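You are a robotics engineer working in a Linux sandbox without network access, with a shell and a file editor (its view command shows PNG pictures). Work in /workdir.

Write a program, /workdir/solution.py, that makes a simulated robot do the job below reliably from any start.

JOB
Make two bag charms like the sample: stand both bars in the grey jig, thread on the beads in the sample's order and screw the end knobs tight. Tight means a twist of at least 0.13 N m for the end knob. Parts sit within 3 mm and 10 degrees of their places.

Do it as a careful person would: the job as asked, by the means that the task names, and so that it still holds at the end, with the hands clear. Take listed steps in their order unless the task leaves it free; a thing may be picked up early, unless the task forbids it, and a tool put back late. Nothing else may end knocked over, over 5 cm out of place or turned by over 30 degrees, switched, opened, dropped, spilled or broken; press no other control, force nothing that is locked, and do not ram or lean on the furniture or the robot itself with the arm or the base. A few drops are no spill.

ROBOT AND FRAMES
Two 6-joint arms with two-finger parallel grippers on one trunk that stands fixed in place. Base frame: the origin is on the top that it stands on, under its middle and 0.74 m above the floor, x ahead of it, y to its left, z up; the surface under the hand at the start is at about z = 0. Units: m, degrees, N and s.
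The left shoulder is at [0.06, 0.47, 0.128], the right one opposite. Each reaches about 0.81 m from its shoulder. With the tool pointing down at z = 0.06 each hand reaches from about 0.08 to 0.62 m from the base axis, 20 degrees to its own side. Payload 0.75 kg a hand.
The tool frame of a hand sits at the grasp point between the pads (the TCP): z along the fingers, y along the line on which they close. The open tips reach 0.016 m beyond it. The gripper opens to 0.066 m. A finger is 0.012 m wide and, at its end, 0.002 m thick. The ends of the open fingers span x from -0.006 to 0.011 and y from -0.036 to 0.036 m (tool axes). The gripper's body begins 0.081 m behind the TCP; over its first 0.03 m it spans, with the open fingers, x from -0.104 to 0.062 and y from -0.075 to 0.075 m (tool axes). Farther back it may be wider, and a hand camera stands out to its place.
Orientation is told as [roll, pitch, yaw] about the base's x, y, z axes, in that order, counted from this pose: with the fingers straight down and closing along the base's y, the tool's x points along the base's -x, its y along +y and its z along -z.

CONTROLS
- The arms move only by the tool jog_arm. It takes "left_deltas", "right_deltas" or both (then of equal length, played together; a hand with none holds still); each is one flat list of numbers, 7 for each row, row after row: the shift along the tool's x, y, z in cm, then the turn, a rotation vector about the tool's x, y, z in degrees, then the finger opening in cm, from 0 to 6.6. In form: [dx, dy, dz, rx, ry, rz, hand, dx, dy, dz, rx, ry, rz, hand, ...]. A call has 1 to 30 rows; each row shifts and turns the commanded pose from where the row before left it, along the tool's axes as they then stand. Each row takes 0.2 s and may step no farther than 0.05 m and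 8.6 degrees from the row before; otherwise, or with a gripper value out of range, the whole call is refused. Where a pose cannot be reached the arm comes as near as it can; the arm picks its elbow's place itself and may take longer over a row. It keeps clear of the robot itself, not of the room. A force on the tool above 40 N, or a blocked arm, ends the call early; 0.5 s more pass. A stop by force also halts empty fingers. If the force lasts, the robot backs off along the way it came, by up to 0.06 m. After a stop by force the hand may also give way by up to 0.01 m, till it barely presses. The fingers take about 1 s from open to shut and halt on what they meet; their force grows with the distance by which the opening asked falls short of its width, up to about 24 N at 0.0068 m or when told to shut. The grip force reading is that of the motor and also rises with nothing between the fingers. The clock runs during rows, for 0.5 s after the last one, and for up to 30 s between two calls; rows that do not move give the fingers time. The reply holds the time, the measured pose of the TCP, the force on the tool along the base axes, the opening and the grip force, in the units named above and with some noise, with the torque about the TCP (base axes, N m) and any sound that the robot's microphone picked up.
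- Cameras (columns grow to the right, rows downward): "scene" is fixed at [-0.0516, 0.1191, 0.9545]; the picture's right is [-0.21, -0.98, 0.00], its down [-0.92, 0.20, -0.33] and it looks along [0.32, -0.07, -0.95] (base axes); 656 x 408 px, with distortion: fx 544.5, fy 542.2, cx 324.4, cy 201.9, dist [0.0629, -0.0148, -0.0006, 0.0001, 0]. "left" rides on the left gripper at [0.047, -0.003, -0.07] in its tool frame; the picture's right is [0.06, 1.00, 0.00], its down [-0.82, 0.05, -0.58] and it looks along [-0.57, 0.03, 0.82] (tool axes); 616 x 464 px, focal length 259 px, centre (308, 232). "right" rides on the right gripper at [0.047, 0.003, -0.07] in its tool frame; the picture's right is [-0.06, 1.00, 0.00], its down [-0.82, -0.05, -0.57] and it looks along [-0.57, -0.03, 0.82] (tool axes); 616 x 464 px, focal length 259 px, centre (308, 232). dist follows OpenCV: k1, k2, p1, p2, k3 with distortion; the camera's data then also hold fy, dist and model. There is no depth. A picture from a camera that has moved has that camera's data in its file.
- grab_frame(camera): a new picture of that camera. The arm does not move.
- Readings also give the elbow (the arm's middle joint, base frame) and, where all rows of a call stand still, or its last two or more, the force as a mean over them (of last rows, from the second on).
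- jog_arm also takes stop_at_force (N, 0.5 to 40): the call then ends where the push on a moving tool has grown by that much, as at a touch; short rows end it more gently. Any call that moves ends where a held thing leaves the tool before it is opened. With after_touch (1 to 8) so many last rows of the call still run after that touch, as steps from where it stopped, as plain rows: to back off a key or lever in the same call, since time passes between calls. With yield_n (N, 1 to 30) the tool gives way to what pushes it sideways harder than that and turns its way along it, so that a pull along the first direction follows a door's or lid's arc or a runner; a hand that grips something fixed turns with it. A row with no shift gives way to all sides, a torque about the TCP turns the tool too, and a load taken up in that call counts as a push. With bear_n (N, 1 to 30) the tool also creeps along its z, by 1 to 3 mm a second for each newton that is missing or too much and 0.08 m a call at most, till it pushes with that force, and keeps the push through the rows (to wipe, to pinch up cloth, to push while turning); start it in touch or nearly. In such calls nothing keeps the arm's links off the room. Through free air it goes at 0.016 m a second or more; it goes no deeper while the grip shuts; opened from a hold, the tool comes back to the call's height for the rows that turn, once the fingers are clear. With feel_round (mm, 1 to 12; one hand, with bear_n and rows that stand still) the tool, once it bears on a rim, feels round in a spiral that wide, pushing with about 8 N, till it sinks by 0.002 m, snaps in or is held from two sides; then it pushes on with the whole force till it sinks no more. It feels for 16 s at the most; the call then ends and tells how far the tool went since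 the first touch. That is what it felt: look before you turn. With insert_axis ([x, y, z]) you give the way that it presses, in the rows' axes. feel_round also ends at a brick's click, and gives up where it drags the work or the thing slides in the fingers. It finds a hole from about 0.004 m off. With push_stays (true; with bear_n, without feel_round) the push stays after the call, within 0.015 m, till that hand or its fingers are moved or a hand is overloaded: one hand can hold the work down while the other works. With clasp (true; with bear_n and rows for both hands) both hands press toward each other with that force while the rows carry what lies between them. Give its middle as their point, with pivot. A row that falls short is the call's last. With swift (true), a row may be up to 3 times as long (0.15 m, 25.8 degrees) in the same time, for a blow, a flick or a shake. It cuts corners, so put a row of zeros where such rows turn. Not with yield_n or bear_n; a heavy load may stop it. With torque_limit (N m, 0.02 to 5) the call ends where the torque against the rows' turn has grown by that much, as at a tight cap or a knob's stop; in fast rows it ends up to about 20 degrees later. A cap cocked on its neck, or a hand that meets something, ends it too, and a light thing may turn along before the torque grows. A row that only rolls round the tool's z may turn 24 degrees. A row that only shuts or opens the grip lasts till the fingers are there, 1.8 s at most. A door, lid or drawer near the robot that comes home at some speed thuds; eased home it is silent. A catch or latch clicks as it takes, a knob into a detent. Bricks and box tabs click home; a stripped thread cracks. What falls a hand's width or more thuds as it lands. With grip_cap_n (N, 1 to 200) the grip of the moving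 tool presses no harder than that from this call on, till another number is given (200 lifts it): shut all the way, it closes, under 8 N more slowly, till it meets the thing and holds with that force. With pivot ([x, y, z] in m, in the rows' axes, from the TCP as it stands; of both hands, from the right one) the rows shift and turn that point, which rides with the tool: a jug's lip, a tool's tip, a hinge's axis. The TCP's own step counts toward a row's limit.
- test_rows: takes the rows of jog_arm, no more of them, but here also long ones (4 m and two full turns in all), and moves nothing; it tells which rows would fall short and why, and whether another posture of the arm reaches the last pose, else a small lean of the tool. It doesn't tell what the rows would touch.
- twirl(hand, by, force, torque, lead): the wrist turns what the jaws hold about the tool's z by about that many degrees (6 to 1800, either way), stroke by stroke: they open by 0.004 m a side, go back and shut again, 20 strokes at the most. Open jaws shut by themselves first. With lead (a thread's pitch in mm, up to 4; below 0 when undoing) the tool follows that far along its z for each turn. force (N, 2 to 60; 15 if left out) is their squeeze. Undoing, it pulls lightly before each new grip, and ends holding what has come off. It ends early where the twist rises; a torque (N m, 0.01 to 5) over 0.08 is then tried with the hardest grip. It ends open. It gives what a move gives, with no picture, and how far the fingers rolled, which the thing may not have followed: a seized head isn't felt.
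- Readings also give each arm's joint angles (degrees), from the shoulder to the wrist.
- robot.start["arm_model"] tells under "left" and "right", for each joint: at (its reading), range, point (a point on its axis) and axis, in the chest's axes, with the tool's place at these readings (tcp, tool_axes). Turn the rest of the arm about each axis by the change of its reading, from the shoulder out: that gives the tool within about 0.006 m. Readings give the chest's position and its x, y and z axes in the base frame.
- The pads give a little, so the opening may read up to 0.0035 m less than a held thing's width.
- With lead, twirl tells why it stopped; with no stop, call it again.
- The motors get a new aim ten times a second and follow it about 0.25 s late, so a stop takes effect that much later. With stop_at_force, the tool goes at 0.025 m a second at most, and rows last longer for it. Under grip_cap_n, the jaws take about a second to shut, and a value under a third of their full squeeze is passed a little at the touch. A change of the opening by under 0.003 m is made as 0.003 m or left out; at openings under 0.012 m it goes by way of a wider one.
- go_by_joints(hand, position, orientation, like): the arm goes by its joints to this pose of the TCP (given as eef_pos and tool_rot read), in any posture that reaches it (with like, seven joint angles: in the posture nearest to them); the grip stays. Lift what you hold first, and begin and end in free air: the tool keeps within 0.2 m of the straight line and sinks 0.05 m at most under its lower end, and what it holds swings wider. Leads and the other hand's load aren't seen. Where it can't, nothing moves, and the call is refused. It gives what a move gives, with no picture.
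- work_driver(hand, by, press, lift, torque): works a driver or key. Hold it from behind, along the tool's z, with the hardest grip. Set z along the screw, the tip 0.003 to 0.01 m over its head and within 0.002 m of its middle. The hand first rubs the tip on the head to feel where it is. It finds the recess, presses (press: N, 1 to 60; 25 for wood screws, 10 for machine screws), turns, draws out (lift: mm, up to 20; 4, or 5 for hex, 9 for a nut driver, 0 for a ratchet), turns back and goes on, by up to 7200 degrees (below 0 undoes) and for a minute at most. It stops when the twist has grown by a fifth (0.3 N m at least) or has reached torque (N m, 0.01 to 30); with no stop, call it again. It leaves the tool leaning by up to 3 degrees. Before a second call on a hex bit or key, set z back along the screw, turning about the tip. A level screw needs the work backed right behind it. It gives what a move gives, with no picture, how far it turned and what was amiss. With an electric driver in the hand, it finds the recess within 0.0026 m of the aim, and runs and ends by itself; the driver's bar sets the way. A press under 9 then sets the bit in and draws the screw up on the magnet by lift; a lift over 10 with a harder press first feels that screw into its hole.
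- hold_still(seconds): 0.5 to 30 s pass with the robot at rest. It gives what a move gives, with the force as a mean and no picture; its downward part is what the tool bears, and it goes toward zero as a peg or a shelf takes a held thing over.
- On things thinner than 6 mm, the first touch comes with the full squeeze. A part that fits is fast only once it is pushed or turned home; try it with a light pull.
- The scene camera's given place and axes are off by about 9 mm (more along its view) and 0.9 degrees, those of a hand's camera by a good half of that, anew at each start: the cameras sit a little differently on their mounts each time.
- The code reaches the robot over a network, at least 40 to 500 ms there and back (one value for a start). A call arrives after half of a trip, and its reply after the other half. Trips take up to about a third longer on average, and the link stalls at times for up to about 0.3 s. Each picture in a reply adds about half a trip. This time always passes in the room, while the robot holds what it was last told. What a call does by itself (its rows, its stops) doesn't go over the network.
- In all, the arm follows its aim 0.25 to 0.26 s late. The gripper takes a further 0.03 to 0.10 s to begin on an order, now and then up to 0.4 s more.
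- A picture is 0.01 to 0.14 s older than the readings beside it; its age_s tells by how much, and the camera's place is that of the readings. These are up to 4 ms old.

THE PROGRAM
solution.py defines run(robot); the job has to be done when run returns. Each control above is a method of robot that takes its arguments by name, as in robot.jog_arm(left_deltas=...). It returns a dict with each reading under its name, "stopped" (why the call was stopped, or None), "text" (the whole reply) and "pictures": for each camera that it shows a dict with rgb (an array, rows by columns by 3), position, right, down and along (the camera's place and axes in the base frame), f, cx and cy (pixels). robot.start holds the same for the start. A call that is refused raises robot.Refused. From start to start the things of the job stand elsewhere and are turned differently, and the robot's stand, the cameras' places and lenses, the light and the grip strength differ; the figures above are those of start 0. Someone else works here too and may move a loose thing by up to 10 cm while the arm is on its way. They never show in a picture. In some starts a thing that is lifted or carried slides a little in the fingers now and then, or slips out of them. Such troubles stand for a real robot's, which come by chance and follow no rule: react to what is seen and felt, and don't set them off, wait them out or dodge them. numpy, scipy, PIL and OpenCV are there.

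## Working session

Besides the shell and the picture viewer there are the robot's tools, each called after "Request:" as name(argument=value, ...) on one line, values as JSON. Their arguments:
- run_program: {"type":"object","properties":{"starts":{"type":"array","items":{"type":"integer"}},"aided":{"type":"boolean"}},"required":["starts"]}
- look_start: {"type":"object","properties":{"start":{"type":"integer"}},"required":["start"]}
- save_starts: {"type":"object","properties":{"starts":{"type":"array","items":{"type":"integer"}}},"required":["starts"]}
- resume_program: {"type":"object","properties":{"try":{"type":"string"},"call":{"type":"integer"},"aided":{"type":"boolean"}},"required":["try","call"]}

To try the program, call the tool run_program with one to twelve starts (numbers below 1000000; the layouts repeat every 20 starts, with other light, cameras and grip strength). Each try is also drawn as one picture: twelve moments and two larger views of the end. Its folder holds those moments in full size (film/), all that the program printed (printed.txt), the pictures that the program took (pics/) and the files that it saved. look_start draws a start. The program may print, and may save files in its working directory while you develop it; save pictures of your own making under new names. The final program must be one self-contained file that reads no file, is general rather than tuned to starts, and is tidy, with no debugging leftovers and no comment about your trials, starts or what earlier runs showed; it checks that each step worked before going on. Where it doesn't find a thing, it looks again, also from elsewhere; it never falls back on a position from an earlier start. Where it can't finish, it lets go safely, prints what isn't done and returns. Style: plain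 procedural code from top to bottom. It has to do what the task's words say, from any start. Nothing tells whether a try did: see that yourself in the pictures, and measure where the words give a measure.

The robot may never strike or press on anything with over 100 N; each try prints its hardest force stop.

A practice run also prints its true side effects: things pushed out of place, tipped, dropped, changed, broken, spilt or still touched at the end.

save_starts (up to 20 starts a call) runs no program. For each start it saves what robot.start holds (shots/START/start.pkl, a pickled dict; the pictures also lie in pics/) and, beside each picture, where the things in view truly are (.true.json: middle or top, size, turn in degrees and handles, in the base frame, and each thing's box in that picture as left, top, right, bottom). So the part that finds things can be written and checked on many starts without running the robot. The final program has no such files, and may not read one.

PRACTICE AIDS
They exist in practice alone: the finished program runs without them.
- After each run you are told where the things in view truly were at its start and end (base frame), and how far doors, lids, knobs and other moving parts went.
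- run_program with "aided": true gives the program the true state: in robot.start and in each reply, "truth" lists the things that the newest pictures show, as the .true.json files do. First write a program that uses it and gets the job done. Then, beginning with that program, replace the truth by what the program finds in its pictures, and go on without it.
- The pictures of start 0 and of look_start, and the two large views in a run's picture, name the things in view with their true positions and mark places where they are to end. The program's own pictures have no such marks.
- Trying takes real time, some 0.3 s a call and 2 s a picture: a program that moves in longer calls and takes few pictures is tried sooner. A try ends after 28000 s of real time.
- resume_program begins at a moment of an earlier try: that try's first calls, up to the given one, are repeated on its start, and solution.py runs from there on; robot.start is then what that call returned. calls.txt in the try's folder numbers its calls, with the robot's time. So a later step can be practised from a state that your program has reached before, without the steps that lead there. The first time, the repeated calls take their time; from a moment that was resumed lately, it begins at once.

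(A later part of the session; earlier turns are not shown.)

View /workdir/v/m_scene_0.png

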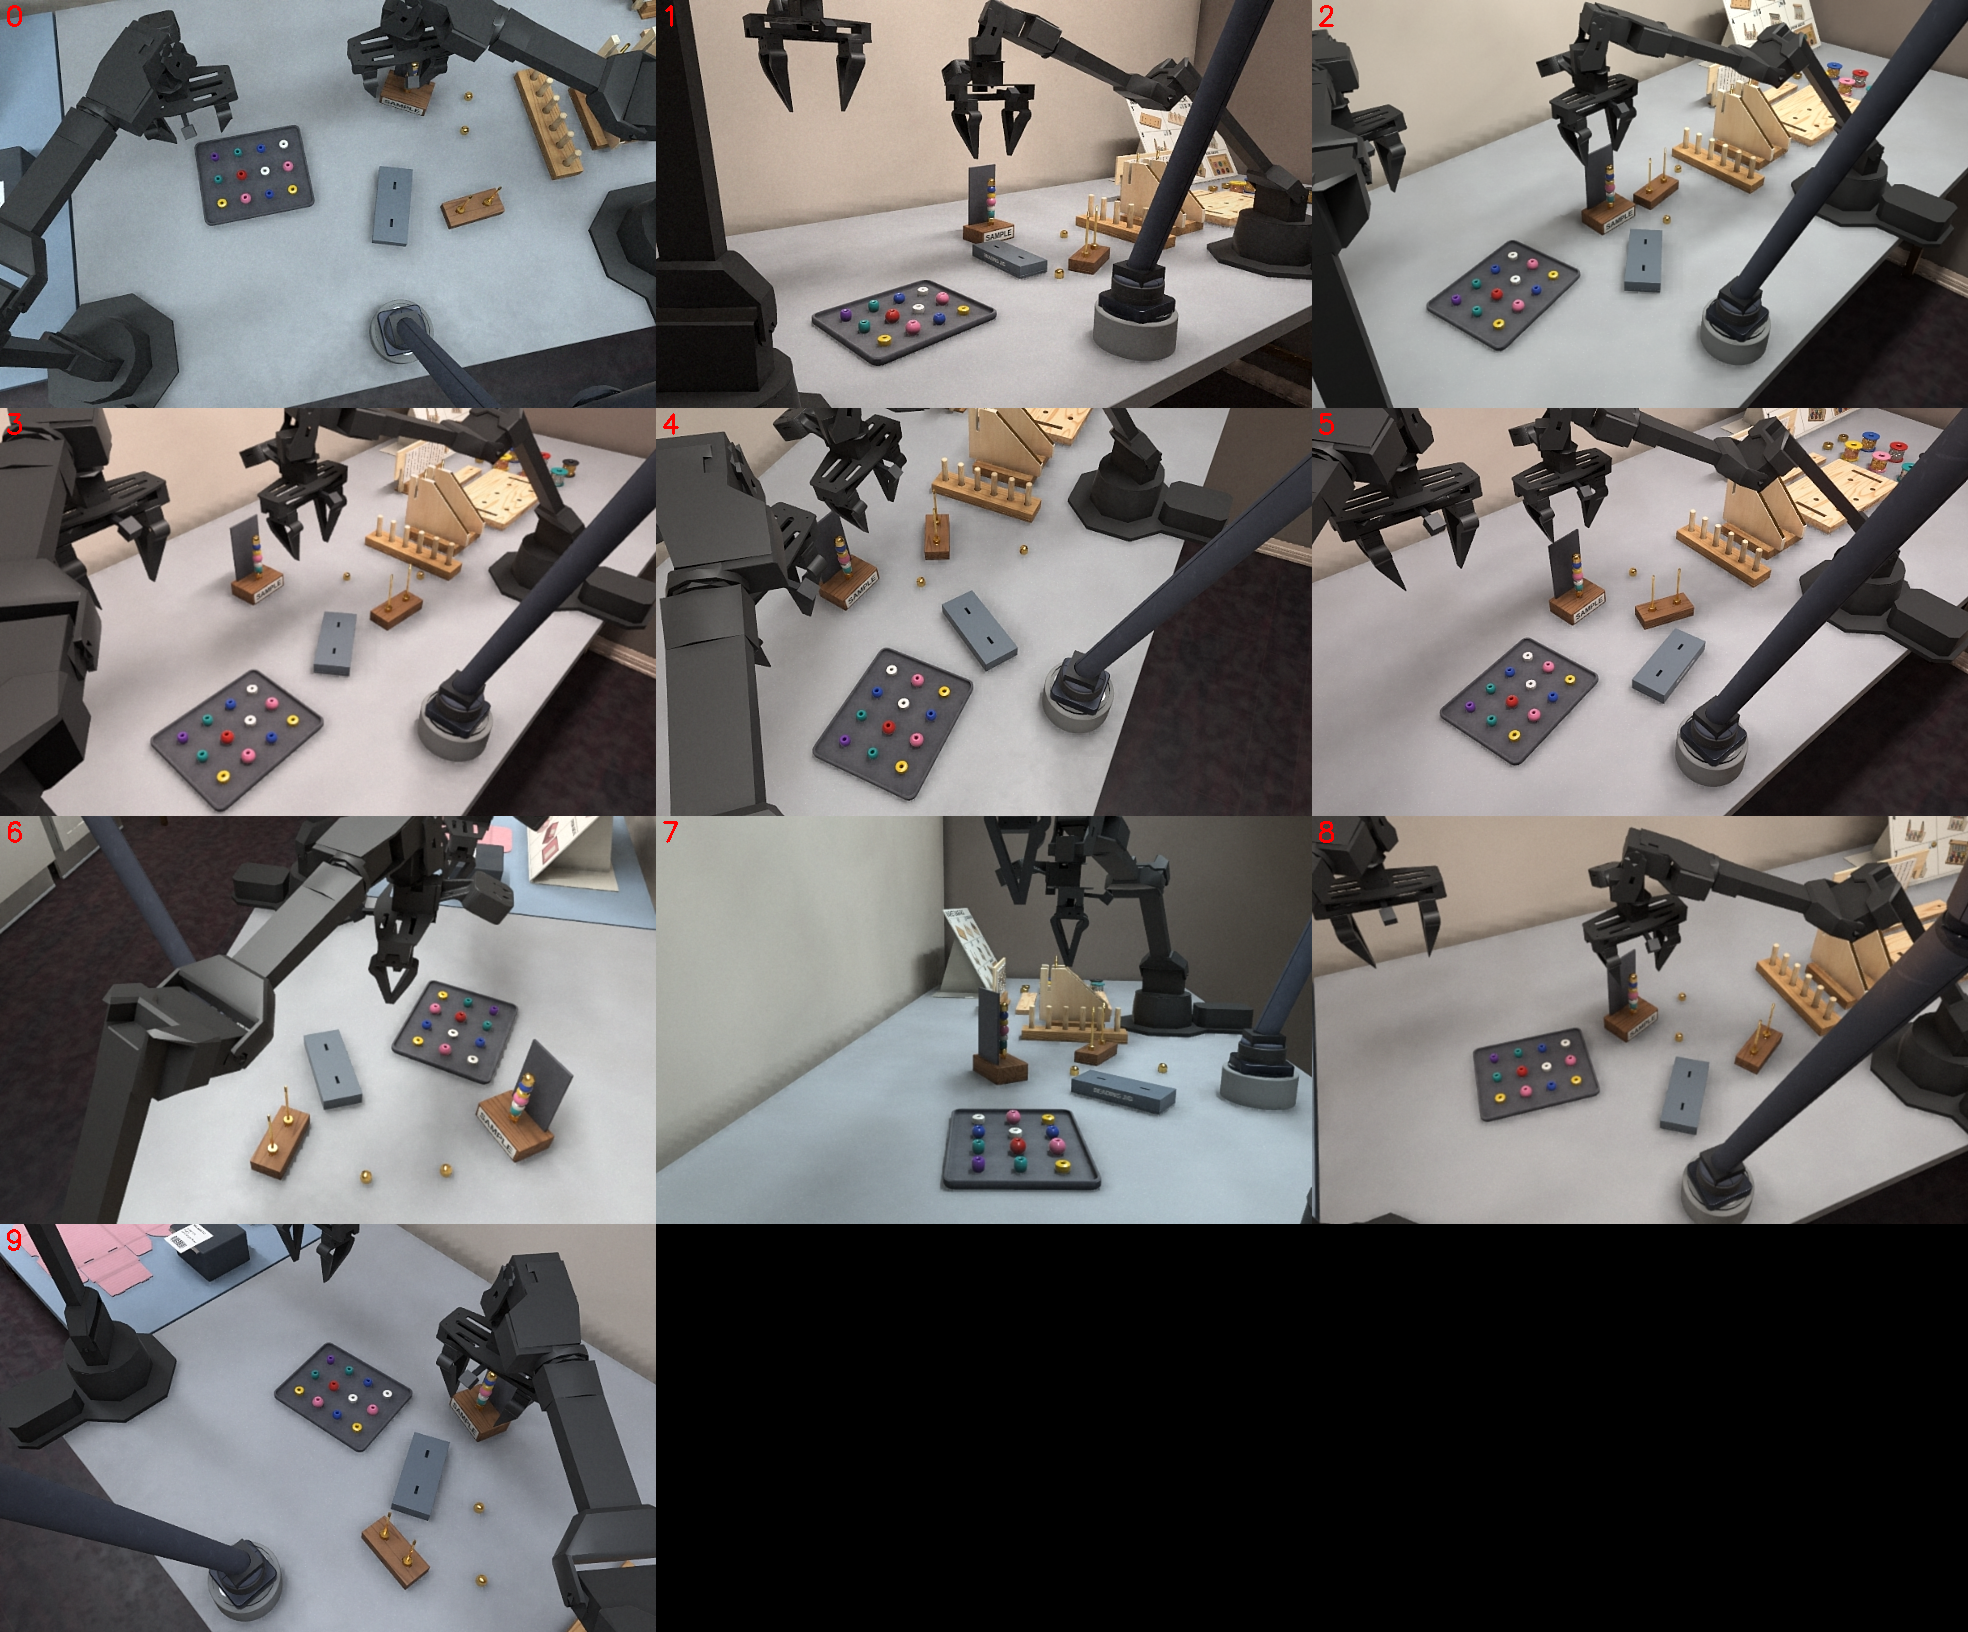

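View /workdir/v/m_scene_1.png

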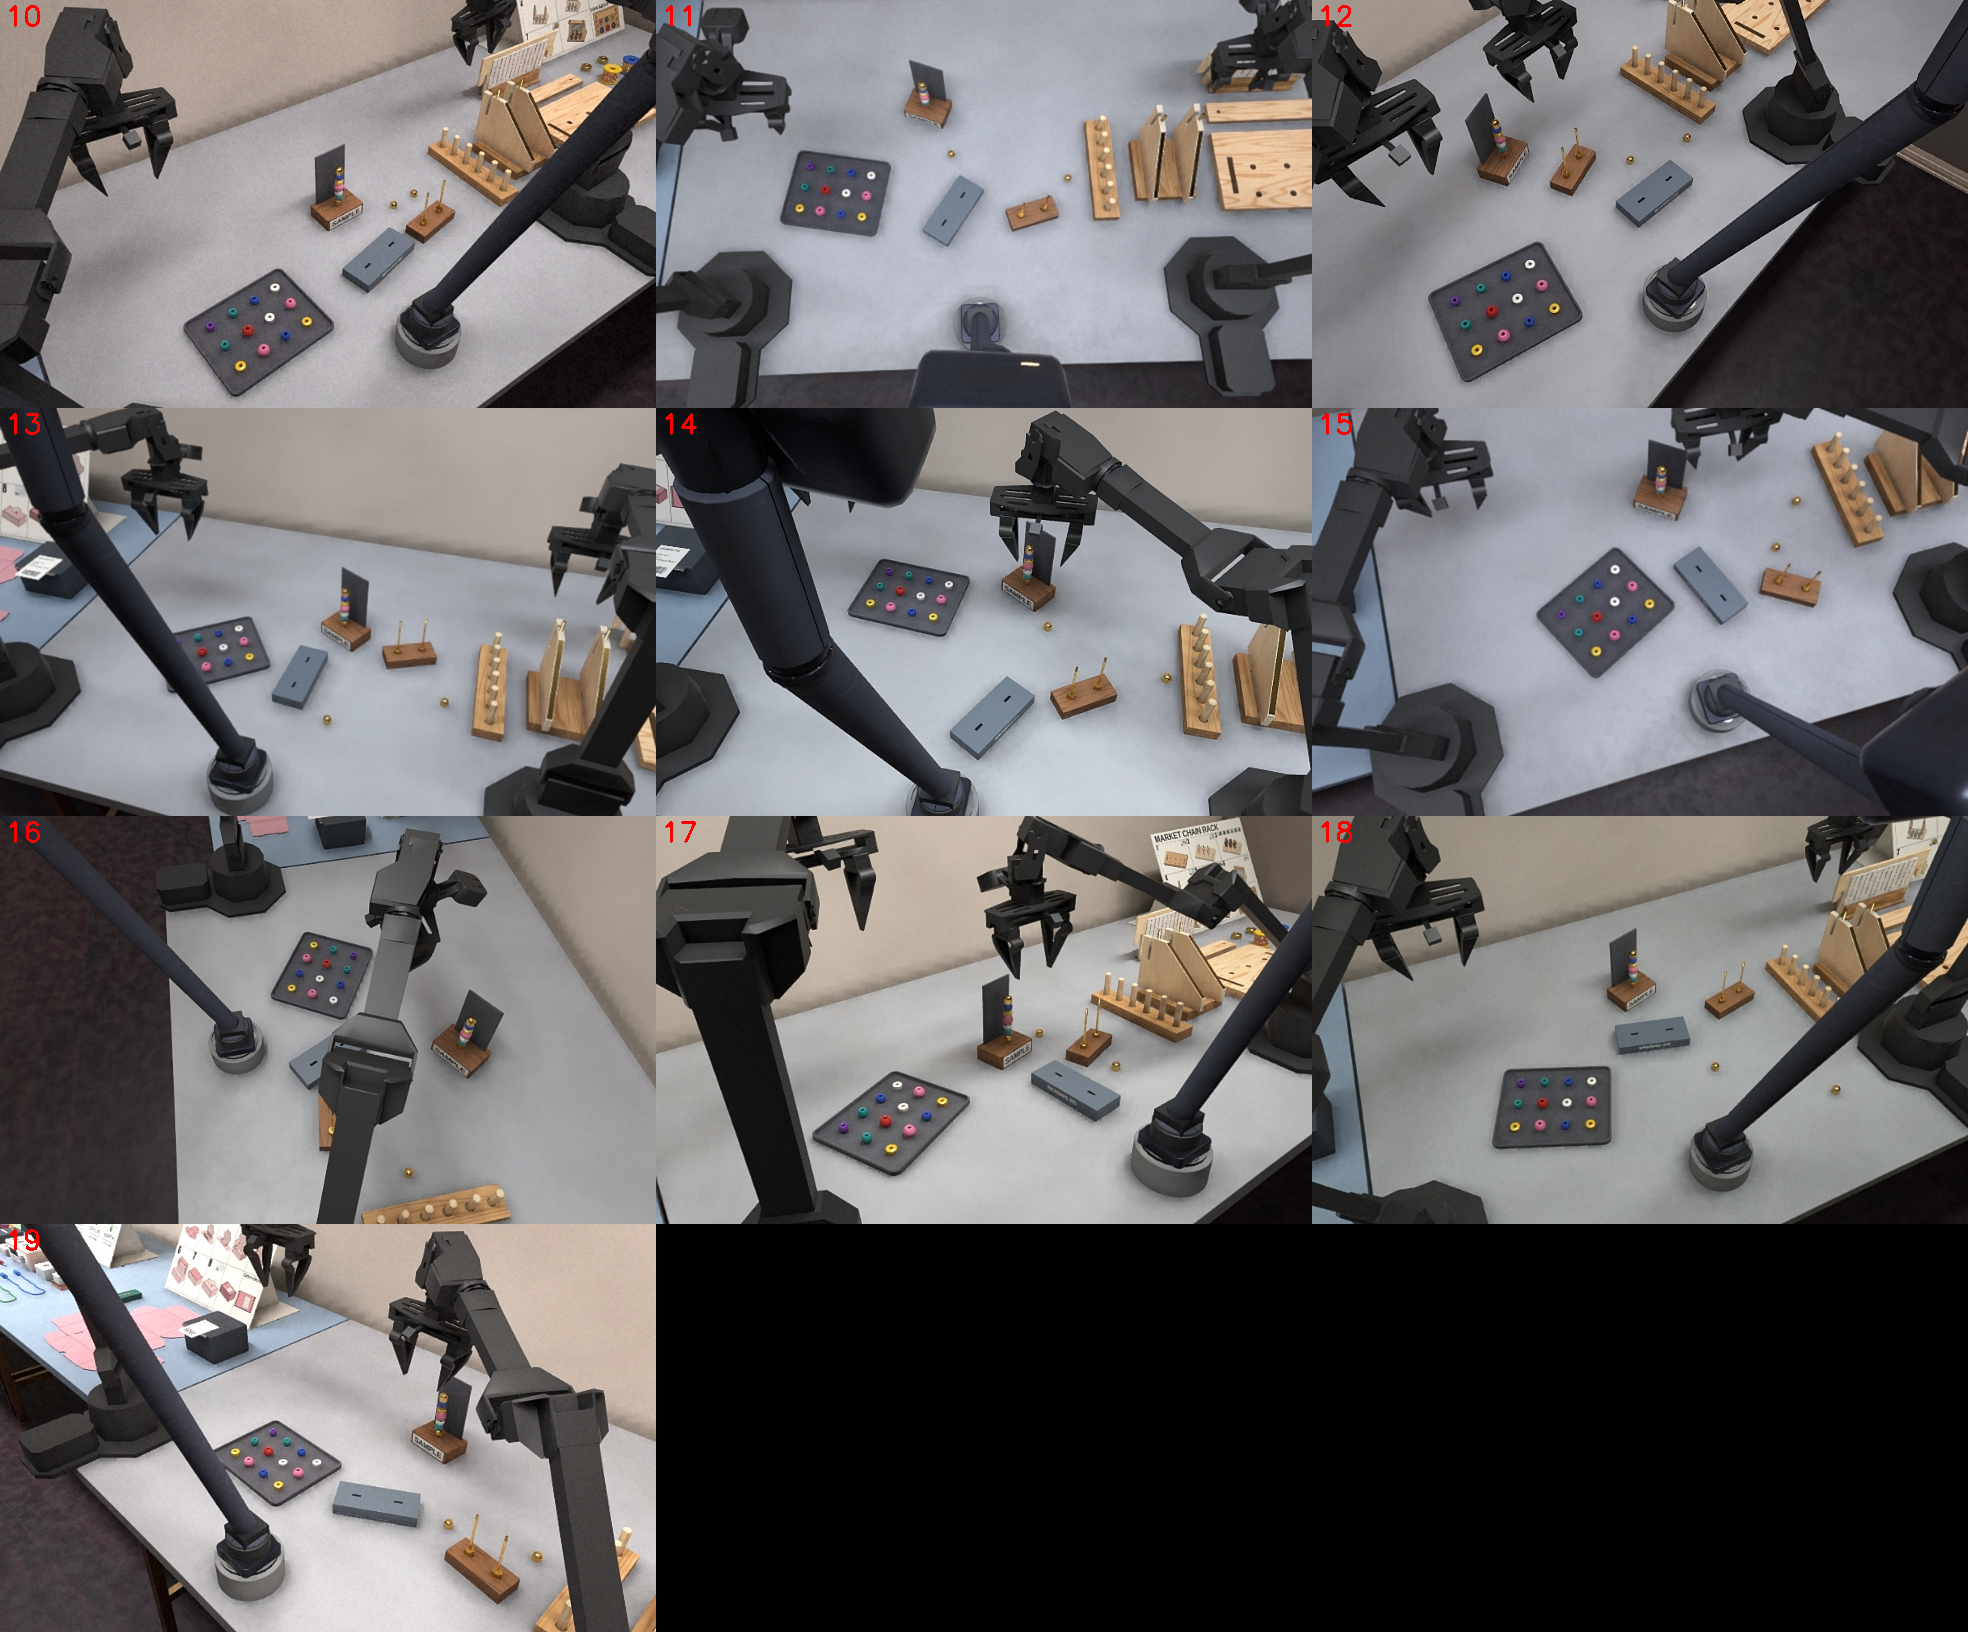

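View /workdir/v/m_right_0.png

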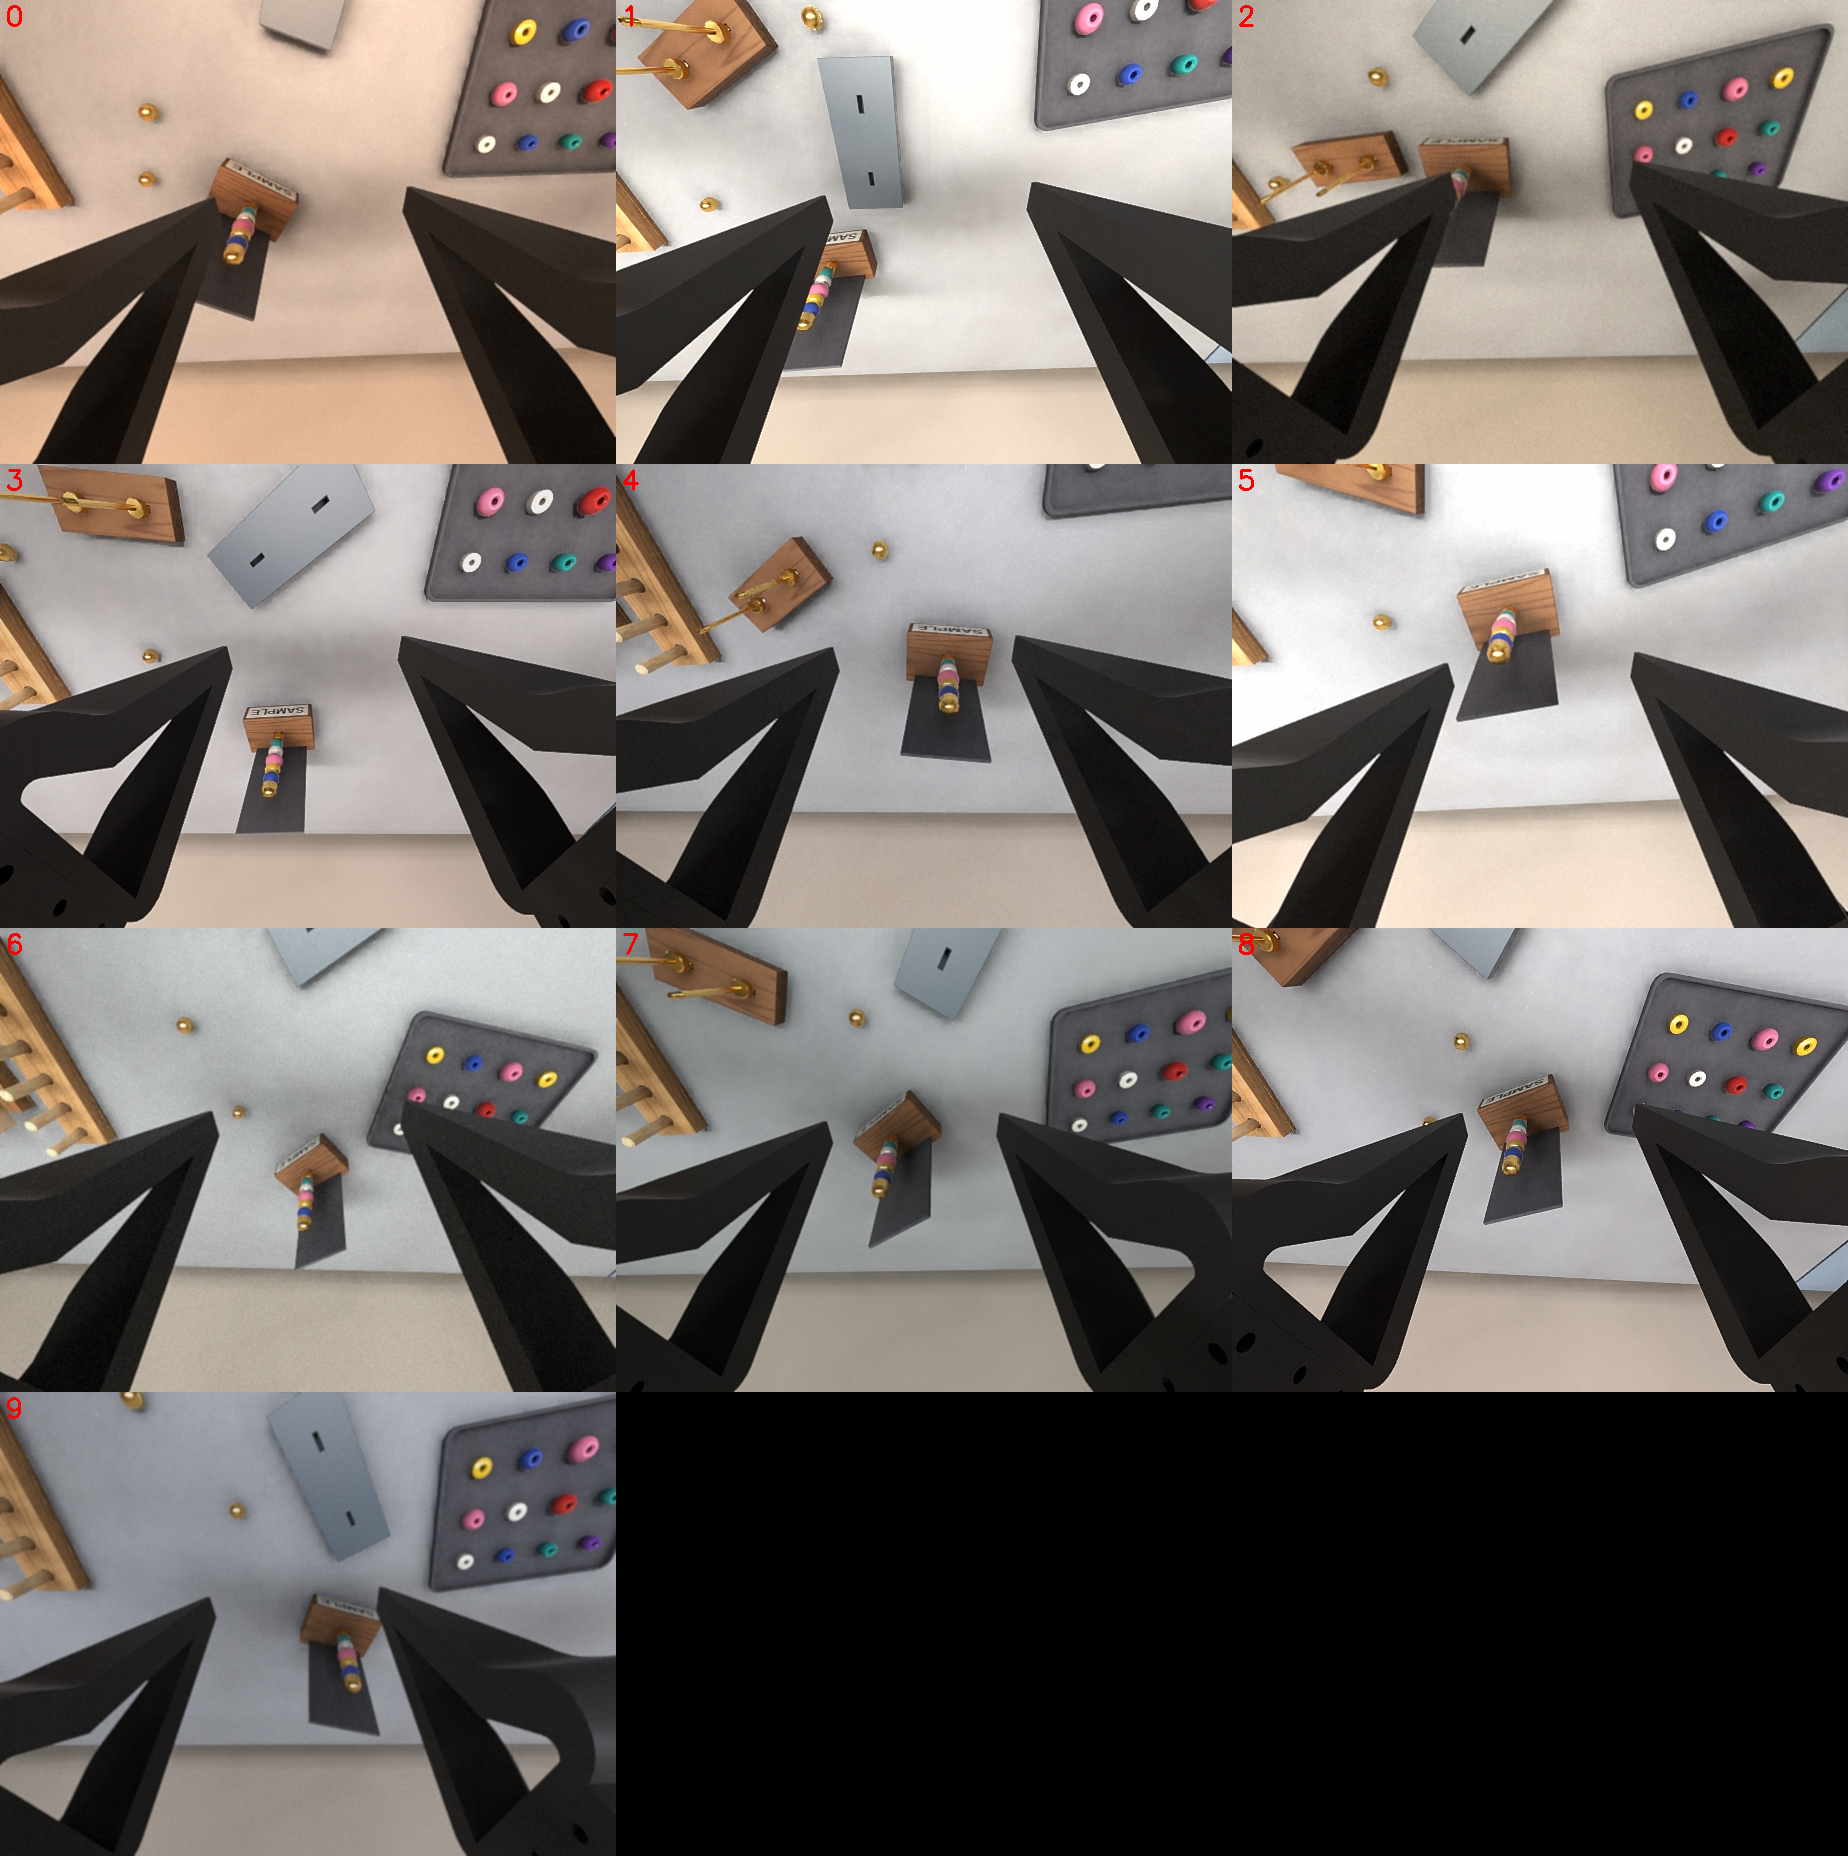

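```bash
cd /workdir; cat > lib0.py <<'E'
import numpy as np, time, pickle, cv2
from scipy.spatial.transform import Rotation as Rot
R0=np.diag([-1.,1.,-1.])
def rpy2R(r): return Rot.from_euler('xyz',r,degrees=True).as_matrix()@R0
def R2rpy(R): return Rot.from_matrix(R@R0).as_euler('xyz',degrees=True)
S={}
def init(robot):
    S['r']=robot.start
    for h in ('left','right'):
        S[h]=[np.array(robot.start[h+'_eef_pos']),rpy2R(robot.start[h+'_tool_rot']),robot.start[h+'_grip_width']*100]
def rows_to(h,p,R,g=None,step=0.03,ang=7.,hold=0):
    p0,Ra,g0=S[h]
    if g is None: g=g0
    p=np.array(p,float)
    rv=Rot.from_matrix(Ra.T@R).as_rotvec()
    n=int(max(1,np.ceil(np.linalg.norm(p-p0)/step),np.ceil(np.degrees(np.linalg.norm(rv))/ang)))
    rows=[]
    Rc=Ra
    for i in range(n):
        d=Rc.T@(p-p0)/n
        rows.append(list(d*100)+list(np.degrees(rv)/n)+[g])
        Rc=Rc@Rot.from_rotvec(rv/n).as_matrix()
    rows+=[[0]*6+[g]]*hold
    S[h]=[p,R,g]
    return rows
def move(robot,h,p,R,g=None,step=0.03,hold=0,ang=7.,**kw):
    rows=rows_to(h,p,R,g,step,ang,hold)
    for i in range(0,len(rows),30):
        r=robot.jog_arm(**{h+'_deltas':[float(x) for row in rows[i:i+30] for x in row]},**kw)
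    S['r']=r
    return r
def show(h,r,tag=''):
    p=np.array(r[h+'_eef_pos'])
    print(tag,'t',r['time_s'],'pos',p,'err mm',((p-S[h][0])*1000).round(1),'rot',r[h+'_tool_rot'],'cmd',R2rpy(S[h][1]).round(1),'F',r[h+'_force'],'T',r[h+'_torque'],'w',r[h+'_grip_width'],r[h+'_grip_force'],r['stopped'],'q',r[h+'_joint angles'])
def find(r,name): return [t for t in r['truth'] if t['name']==name]
E
cat > exp1.py <<'E'
def run(robot):
    init(robot)
    print(type(robot), robot.start.keys())
    print(robot.start['truth'])
    t=time.time()
    h='right'
    r=move(robot,h,S[h][0],S[h][1]); show(h,r,'zero'); print(r['text']); print(r.keys(), list(r['pictures']), type(r['pictures']), time.time()-t)
    t=time.time()
    r=move(robot,h,S[h][0],S[h][1]); show(h,r,'zero'); print(time.time()-t)
    t=time.time()
    r=move(robot,h,[0.2,-0.1,0.22],rpy2R([0,0,0])); show(h,r,'move'); print(time.time()-t)
    r=robot.hold_still(seconds=1); show(h,r,'still'); print(r['text'])
    for d in [[1,0,0]]*5+[[-1,0,0]]*6+[[0,1,0]]*5+[[0,-1,0]]*6+[[0,0,1]]*5+[[0,0,-1]]*6:
        r=move(robot,h,S[h][0]+np.array(d)*0.001,S[h][1]); show(h,r,str(d))
    print(time.time()-t)
    t=time.time()
    r=robot.grab_frame(camera='right'); print(r['text'], r.keys()); print(time.time()-t)
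    print({k:v for k,v in r['pictures']['right'].items() if k!='rgb'})
E
cat lib0.py exp1.py > solution.py
```

```text
(no output)
```

Request:
run_program(starts=[0], aided=true)

```text
start 0: the program ran to its end; ended at 37 s after 38 calls; force stops 0; side effects: none; picture: runs/003_start0/film.png
truly, at the start (base frame, m): beading jig middle [0.217, -0.044, 0.012], turned 161.0 degrees; charm bar middle [0.18, -0.156, 0.055], turned -86.0 degrees; teal bead middle [0.38, 0.209, 0.011], turned 89.0 degrees; white bead middle [0.379, 0.123, 0.009], turned 89.0 degrees; pink bead middle [0.288, 0.21, 0.012], turned 89.0 degrees; yellow bead middle [0.287, 0.124, 0.009], turned 89.0 degrees; blue bead middle [0.288, 0.167, 0.011], turned 89.0 degrees; charm bar middle [0.184, -0.206, 0.055], turned -86.0 degrees; teal bead middle [0.335, 0.253, 0.011], turned 89.0 degrees; white bead middle [0.334, 0.167, 0.009], turned 89.0 degrees; pink bead middle [0.333, 0.124, 0.012], turned 89.0 degrees; yellow bead middle [0.289, 0.253, 0.009], turned 89.0 degrees; blue bead middle [0.38, 0.166, 0.011], turned 89.0 degrees; end knob middle [0.334, -0.214, 0.008], turned 105.0 degrees; end knob middle [0.401, -0.242, 0.008], turned 149.0 degrees; red bead middle [0.334, 0.21, 0.012], turned 89.0 degrees
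truly, at the end (base frame, m): beading jig middle [0.217, -0.044, 0.012], turned 161.0 degrees; charm bar middle [0.18, -0.156, 0.055], turned -86.0 degrees; teal bead middle [0.38, 0.209, 0.011], turned 89.0 degrees; white bead middle [0.379, 0.123, 0.009], turned 89.0 degrees; pink bead middle [0.288, 0.21, 0.012], turned 89.0 degrees; yellow bead middle [0.287, 0.124, 0.009], turned 89.0 degrees; blue bead middle [0.288, 0.167, 0.011], turned 89.0 degrees; charm bar middle [0.184, -0.206, 0.055], turned -86.0 degrees; teal bead middle [0.335, 0.253, 0.011], turned 89.0 degrees; white bead middle [0.334, 0.167, 0.009], turned 89.0 degrees; pink bead middle [0.333, 0.124, 0.012], turned 89.0 degrees; yellow bead middle [0.289, 0.253, 0.009], turned 89.0 degrees; blue bead middle [0.38, 0.166, 0.011], turned 89.0 degrees; end knob middle [0.334, -0.214, 0.008], turned 105.0 degrees; end knob middle [0.401, -0.242, 0.008], turned 149.0 degrees; red bead middle [0.334, 0.21, 0.012], turned 89.0 degrees
05, -0.03] w 0.066 0.1 None q [69.5, 7.3, 0.0, 83.1, -0.1, 90.3, 69.3]
[0, 0, 1] t 28.5 pos [ 0.1988 -0.1006  0.2167] err mm [-0.2  0.4 -5.3] rot [-0.7, 0.1, 0.1] cmd [0. 0. 0.] F [1.1, 4.8, -2.3] T [0.28, -0.04, -0.04] w 0.066 0.1 None q [69.5, 7.3, 0.0, 83.1, -0.1, 90.3, 69.3]
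[0, 0, 1] t 29.4 pos [ 0.1987 -0.1006  0.2169] err mm [-0.3  0.4 -6.1] rot [-0.6, 0.1, 0.1] cmd [0. 0. 0.] F [1.5, 5.5, -2.4] T [0.28, -0.02, 0.0] w 0.066 0.1 None q [69.5, 7.2, 0.0, 83.1, -0.1, 90.4, 69.3]
[0, 0, 1] t 30.4 pos [ 0.1985 -0.1011  0.2171] err mm [-0.5 -0.1 -6.9] rot [-0.8, 0.2, 0.1] cmd [0. 0. 0.] F [0.8, 3.9, -4.4] T [0.28, -0.07, -0.01] w 0.066 0.1 None q [69.5, 7.2, 0.0, 83.0, -0.1, 90.6, 69.3]
[0, 0, 1] t 31.3 pos [ 0.1981 -0.102   0.2175] err mm [-0.9 -1.  -7.5] rot [-1.0, 0.2, 0.1] cmd [0. 0. 0.] F [-0.7, -0.7, -6.6] T [0.26, -0.06, -0.01] w 0.066 0.0 None q [69.5, 7.2, 0.0, 83.0, -0.1, 90.8, 69.3]
[0, 0, -1] t 32.2 pos [ 0.1981 -0.102   0.2178] err mm [-0.9 -1.  -6.2] rot [-0.9, 0.2, 0.1] cmd [0. 0. 0.] F [1.4, 2.7, -2.1] T [-0.07, 0.09, -0.01] w 0.066 0.0 None q [69.5, 7.2, 0.0, 82.9, -0.1, 90.9, 69.3]
[0, 0, -1] t 33.2 pos [ 0.1981 -0.1018  0.218 ] err mm [-0.9 -0.8 -5. ] rot [-0.9, 0.2, 0.1] cmd [0. 0. 0.] F [3.8, 8.6, 2.0] T [-0.3, 0.13, 0.01] w 0.066 0.0 None q [69.5, 7.1, 0.0, 82.9, -0.1, 90.8, 69.3]
[0, 0, -1] t 34.2 pos [ 0.1984 -0.1012  0.2183] err mm [-0.6 -0.2 -3.7] rot [-0.7, 0.1, 0.1] cmd [0. 0. 0.] F [3.8, 9.6, 2.5] T [-0.26, 0.18, -0.03] w 0.066 0.0 None q [69.5, 7.1, 0.0, 82.9, -0.1, 90.6, 69.3]
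[0, 0, -1] t 35.1 pos [ 0.1986 -0.1008  0.2184] err mm [-0.4  0.2 -2.6] rot [-0.5, 0.0, 0.1] cmd [0. 0. 0.] F [3.7, 9.3, 3.2] T [-0.29, 0.16, 0.0] w 0.066 0.1 None q [69.5, 7.1, 0.0, 83.0, -0.1, 90.5, 69.3]
[0, 0, -1] t 36.0 pos [ 0.1986 -0.1004  0.2182] err mm [-0.4  0.6 -1.8] rot [-0.4, 0.0, 0.1] cmd [0. 0. 0.] F [3.7, 9.3, 3.2] T [-0.27, 0.14, -0.02] w 0.066 0.0 None q [69.5, 7.1, 0.0, 83.0, -0.1, 90.3, 69.3]
[0, 0, -1] t 37.0 pos [ 0.1988 -0.1005  0.2176] err mm [-0.2  0.5 -1.4] rot [-0.4, 0.0, 0.1] cmd [0. 0. 0.] F [5.6, 11.7, 5.0] T [-0.27, 0.13, 0.01] w 0.066 0.0 None q [69.5, 7.1, 0.0, 83.2, -0.1, 90.1, 69.3]
14.711580276489258
taken dict_keys(['stopped', 'text', 'taken', 'truth', 'pictures'])
0.5005364418029785
{'position': array([ 0.1507, -0.0982,  0.2869]), 'right': array([ 0.0575,  0.9983, -0.0048]), 'down': array([ 0.817 , -0.0443,  0.5748]), 'along': array([ 0.5737, -0.037 , -0.8182]), 'f': 259.2, 'cx': 308.0, 'cy': 232.0, 'age_s': 0.027}
```

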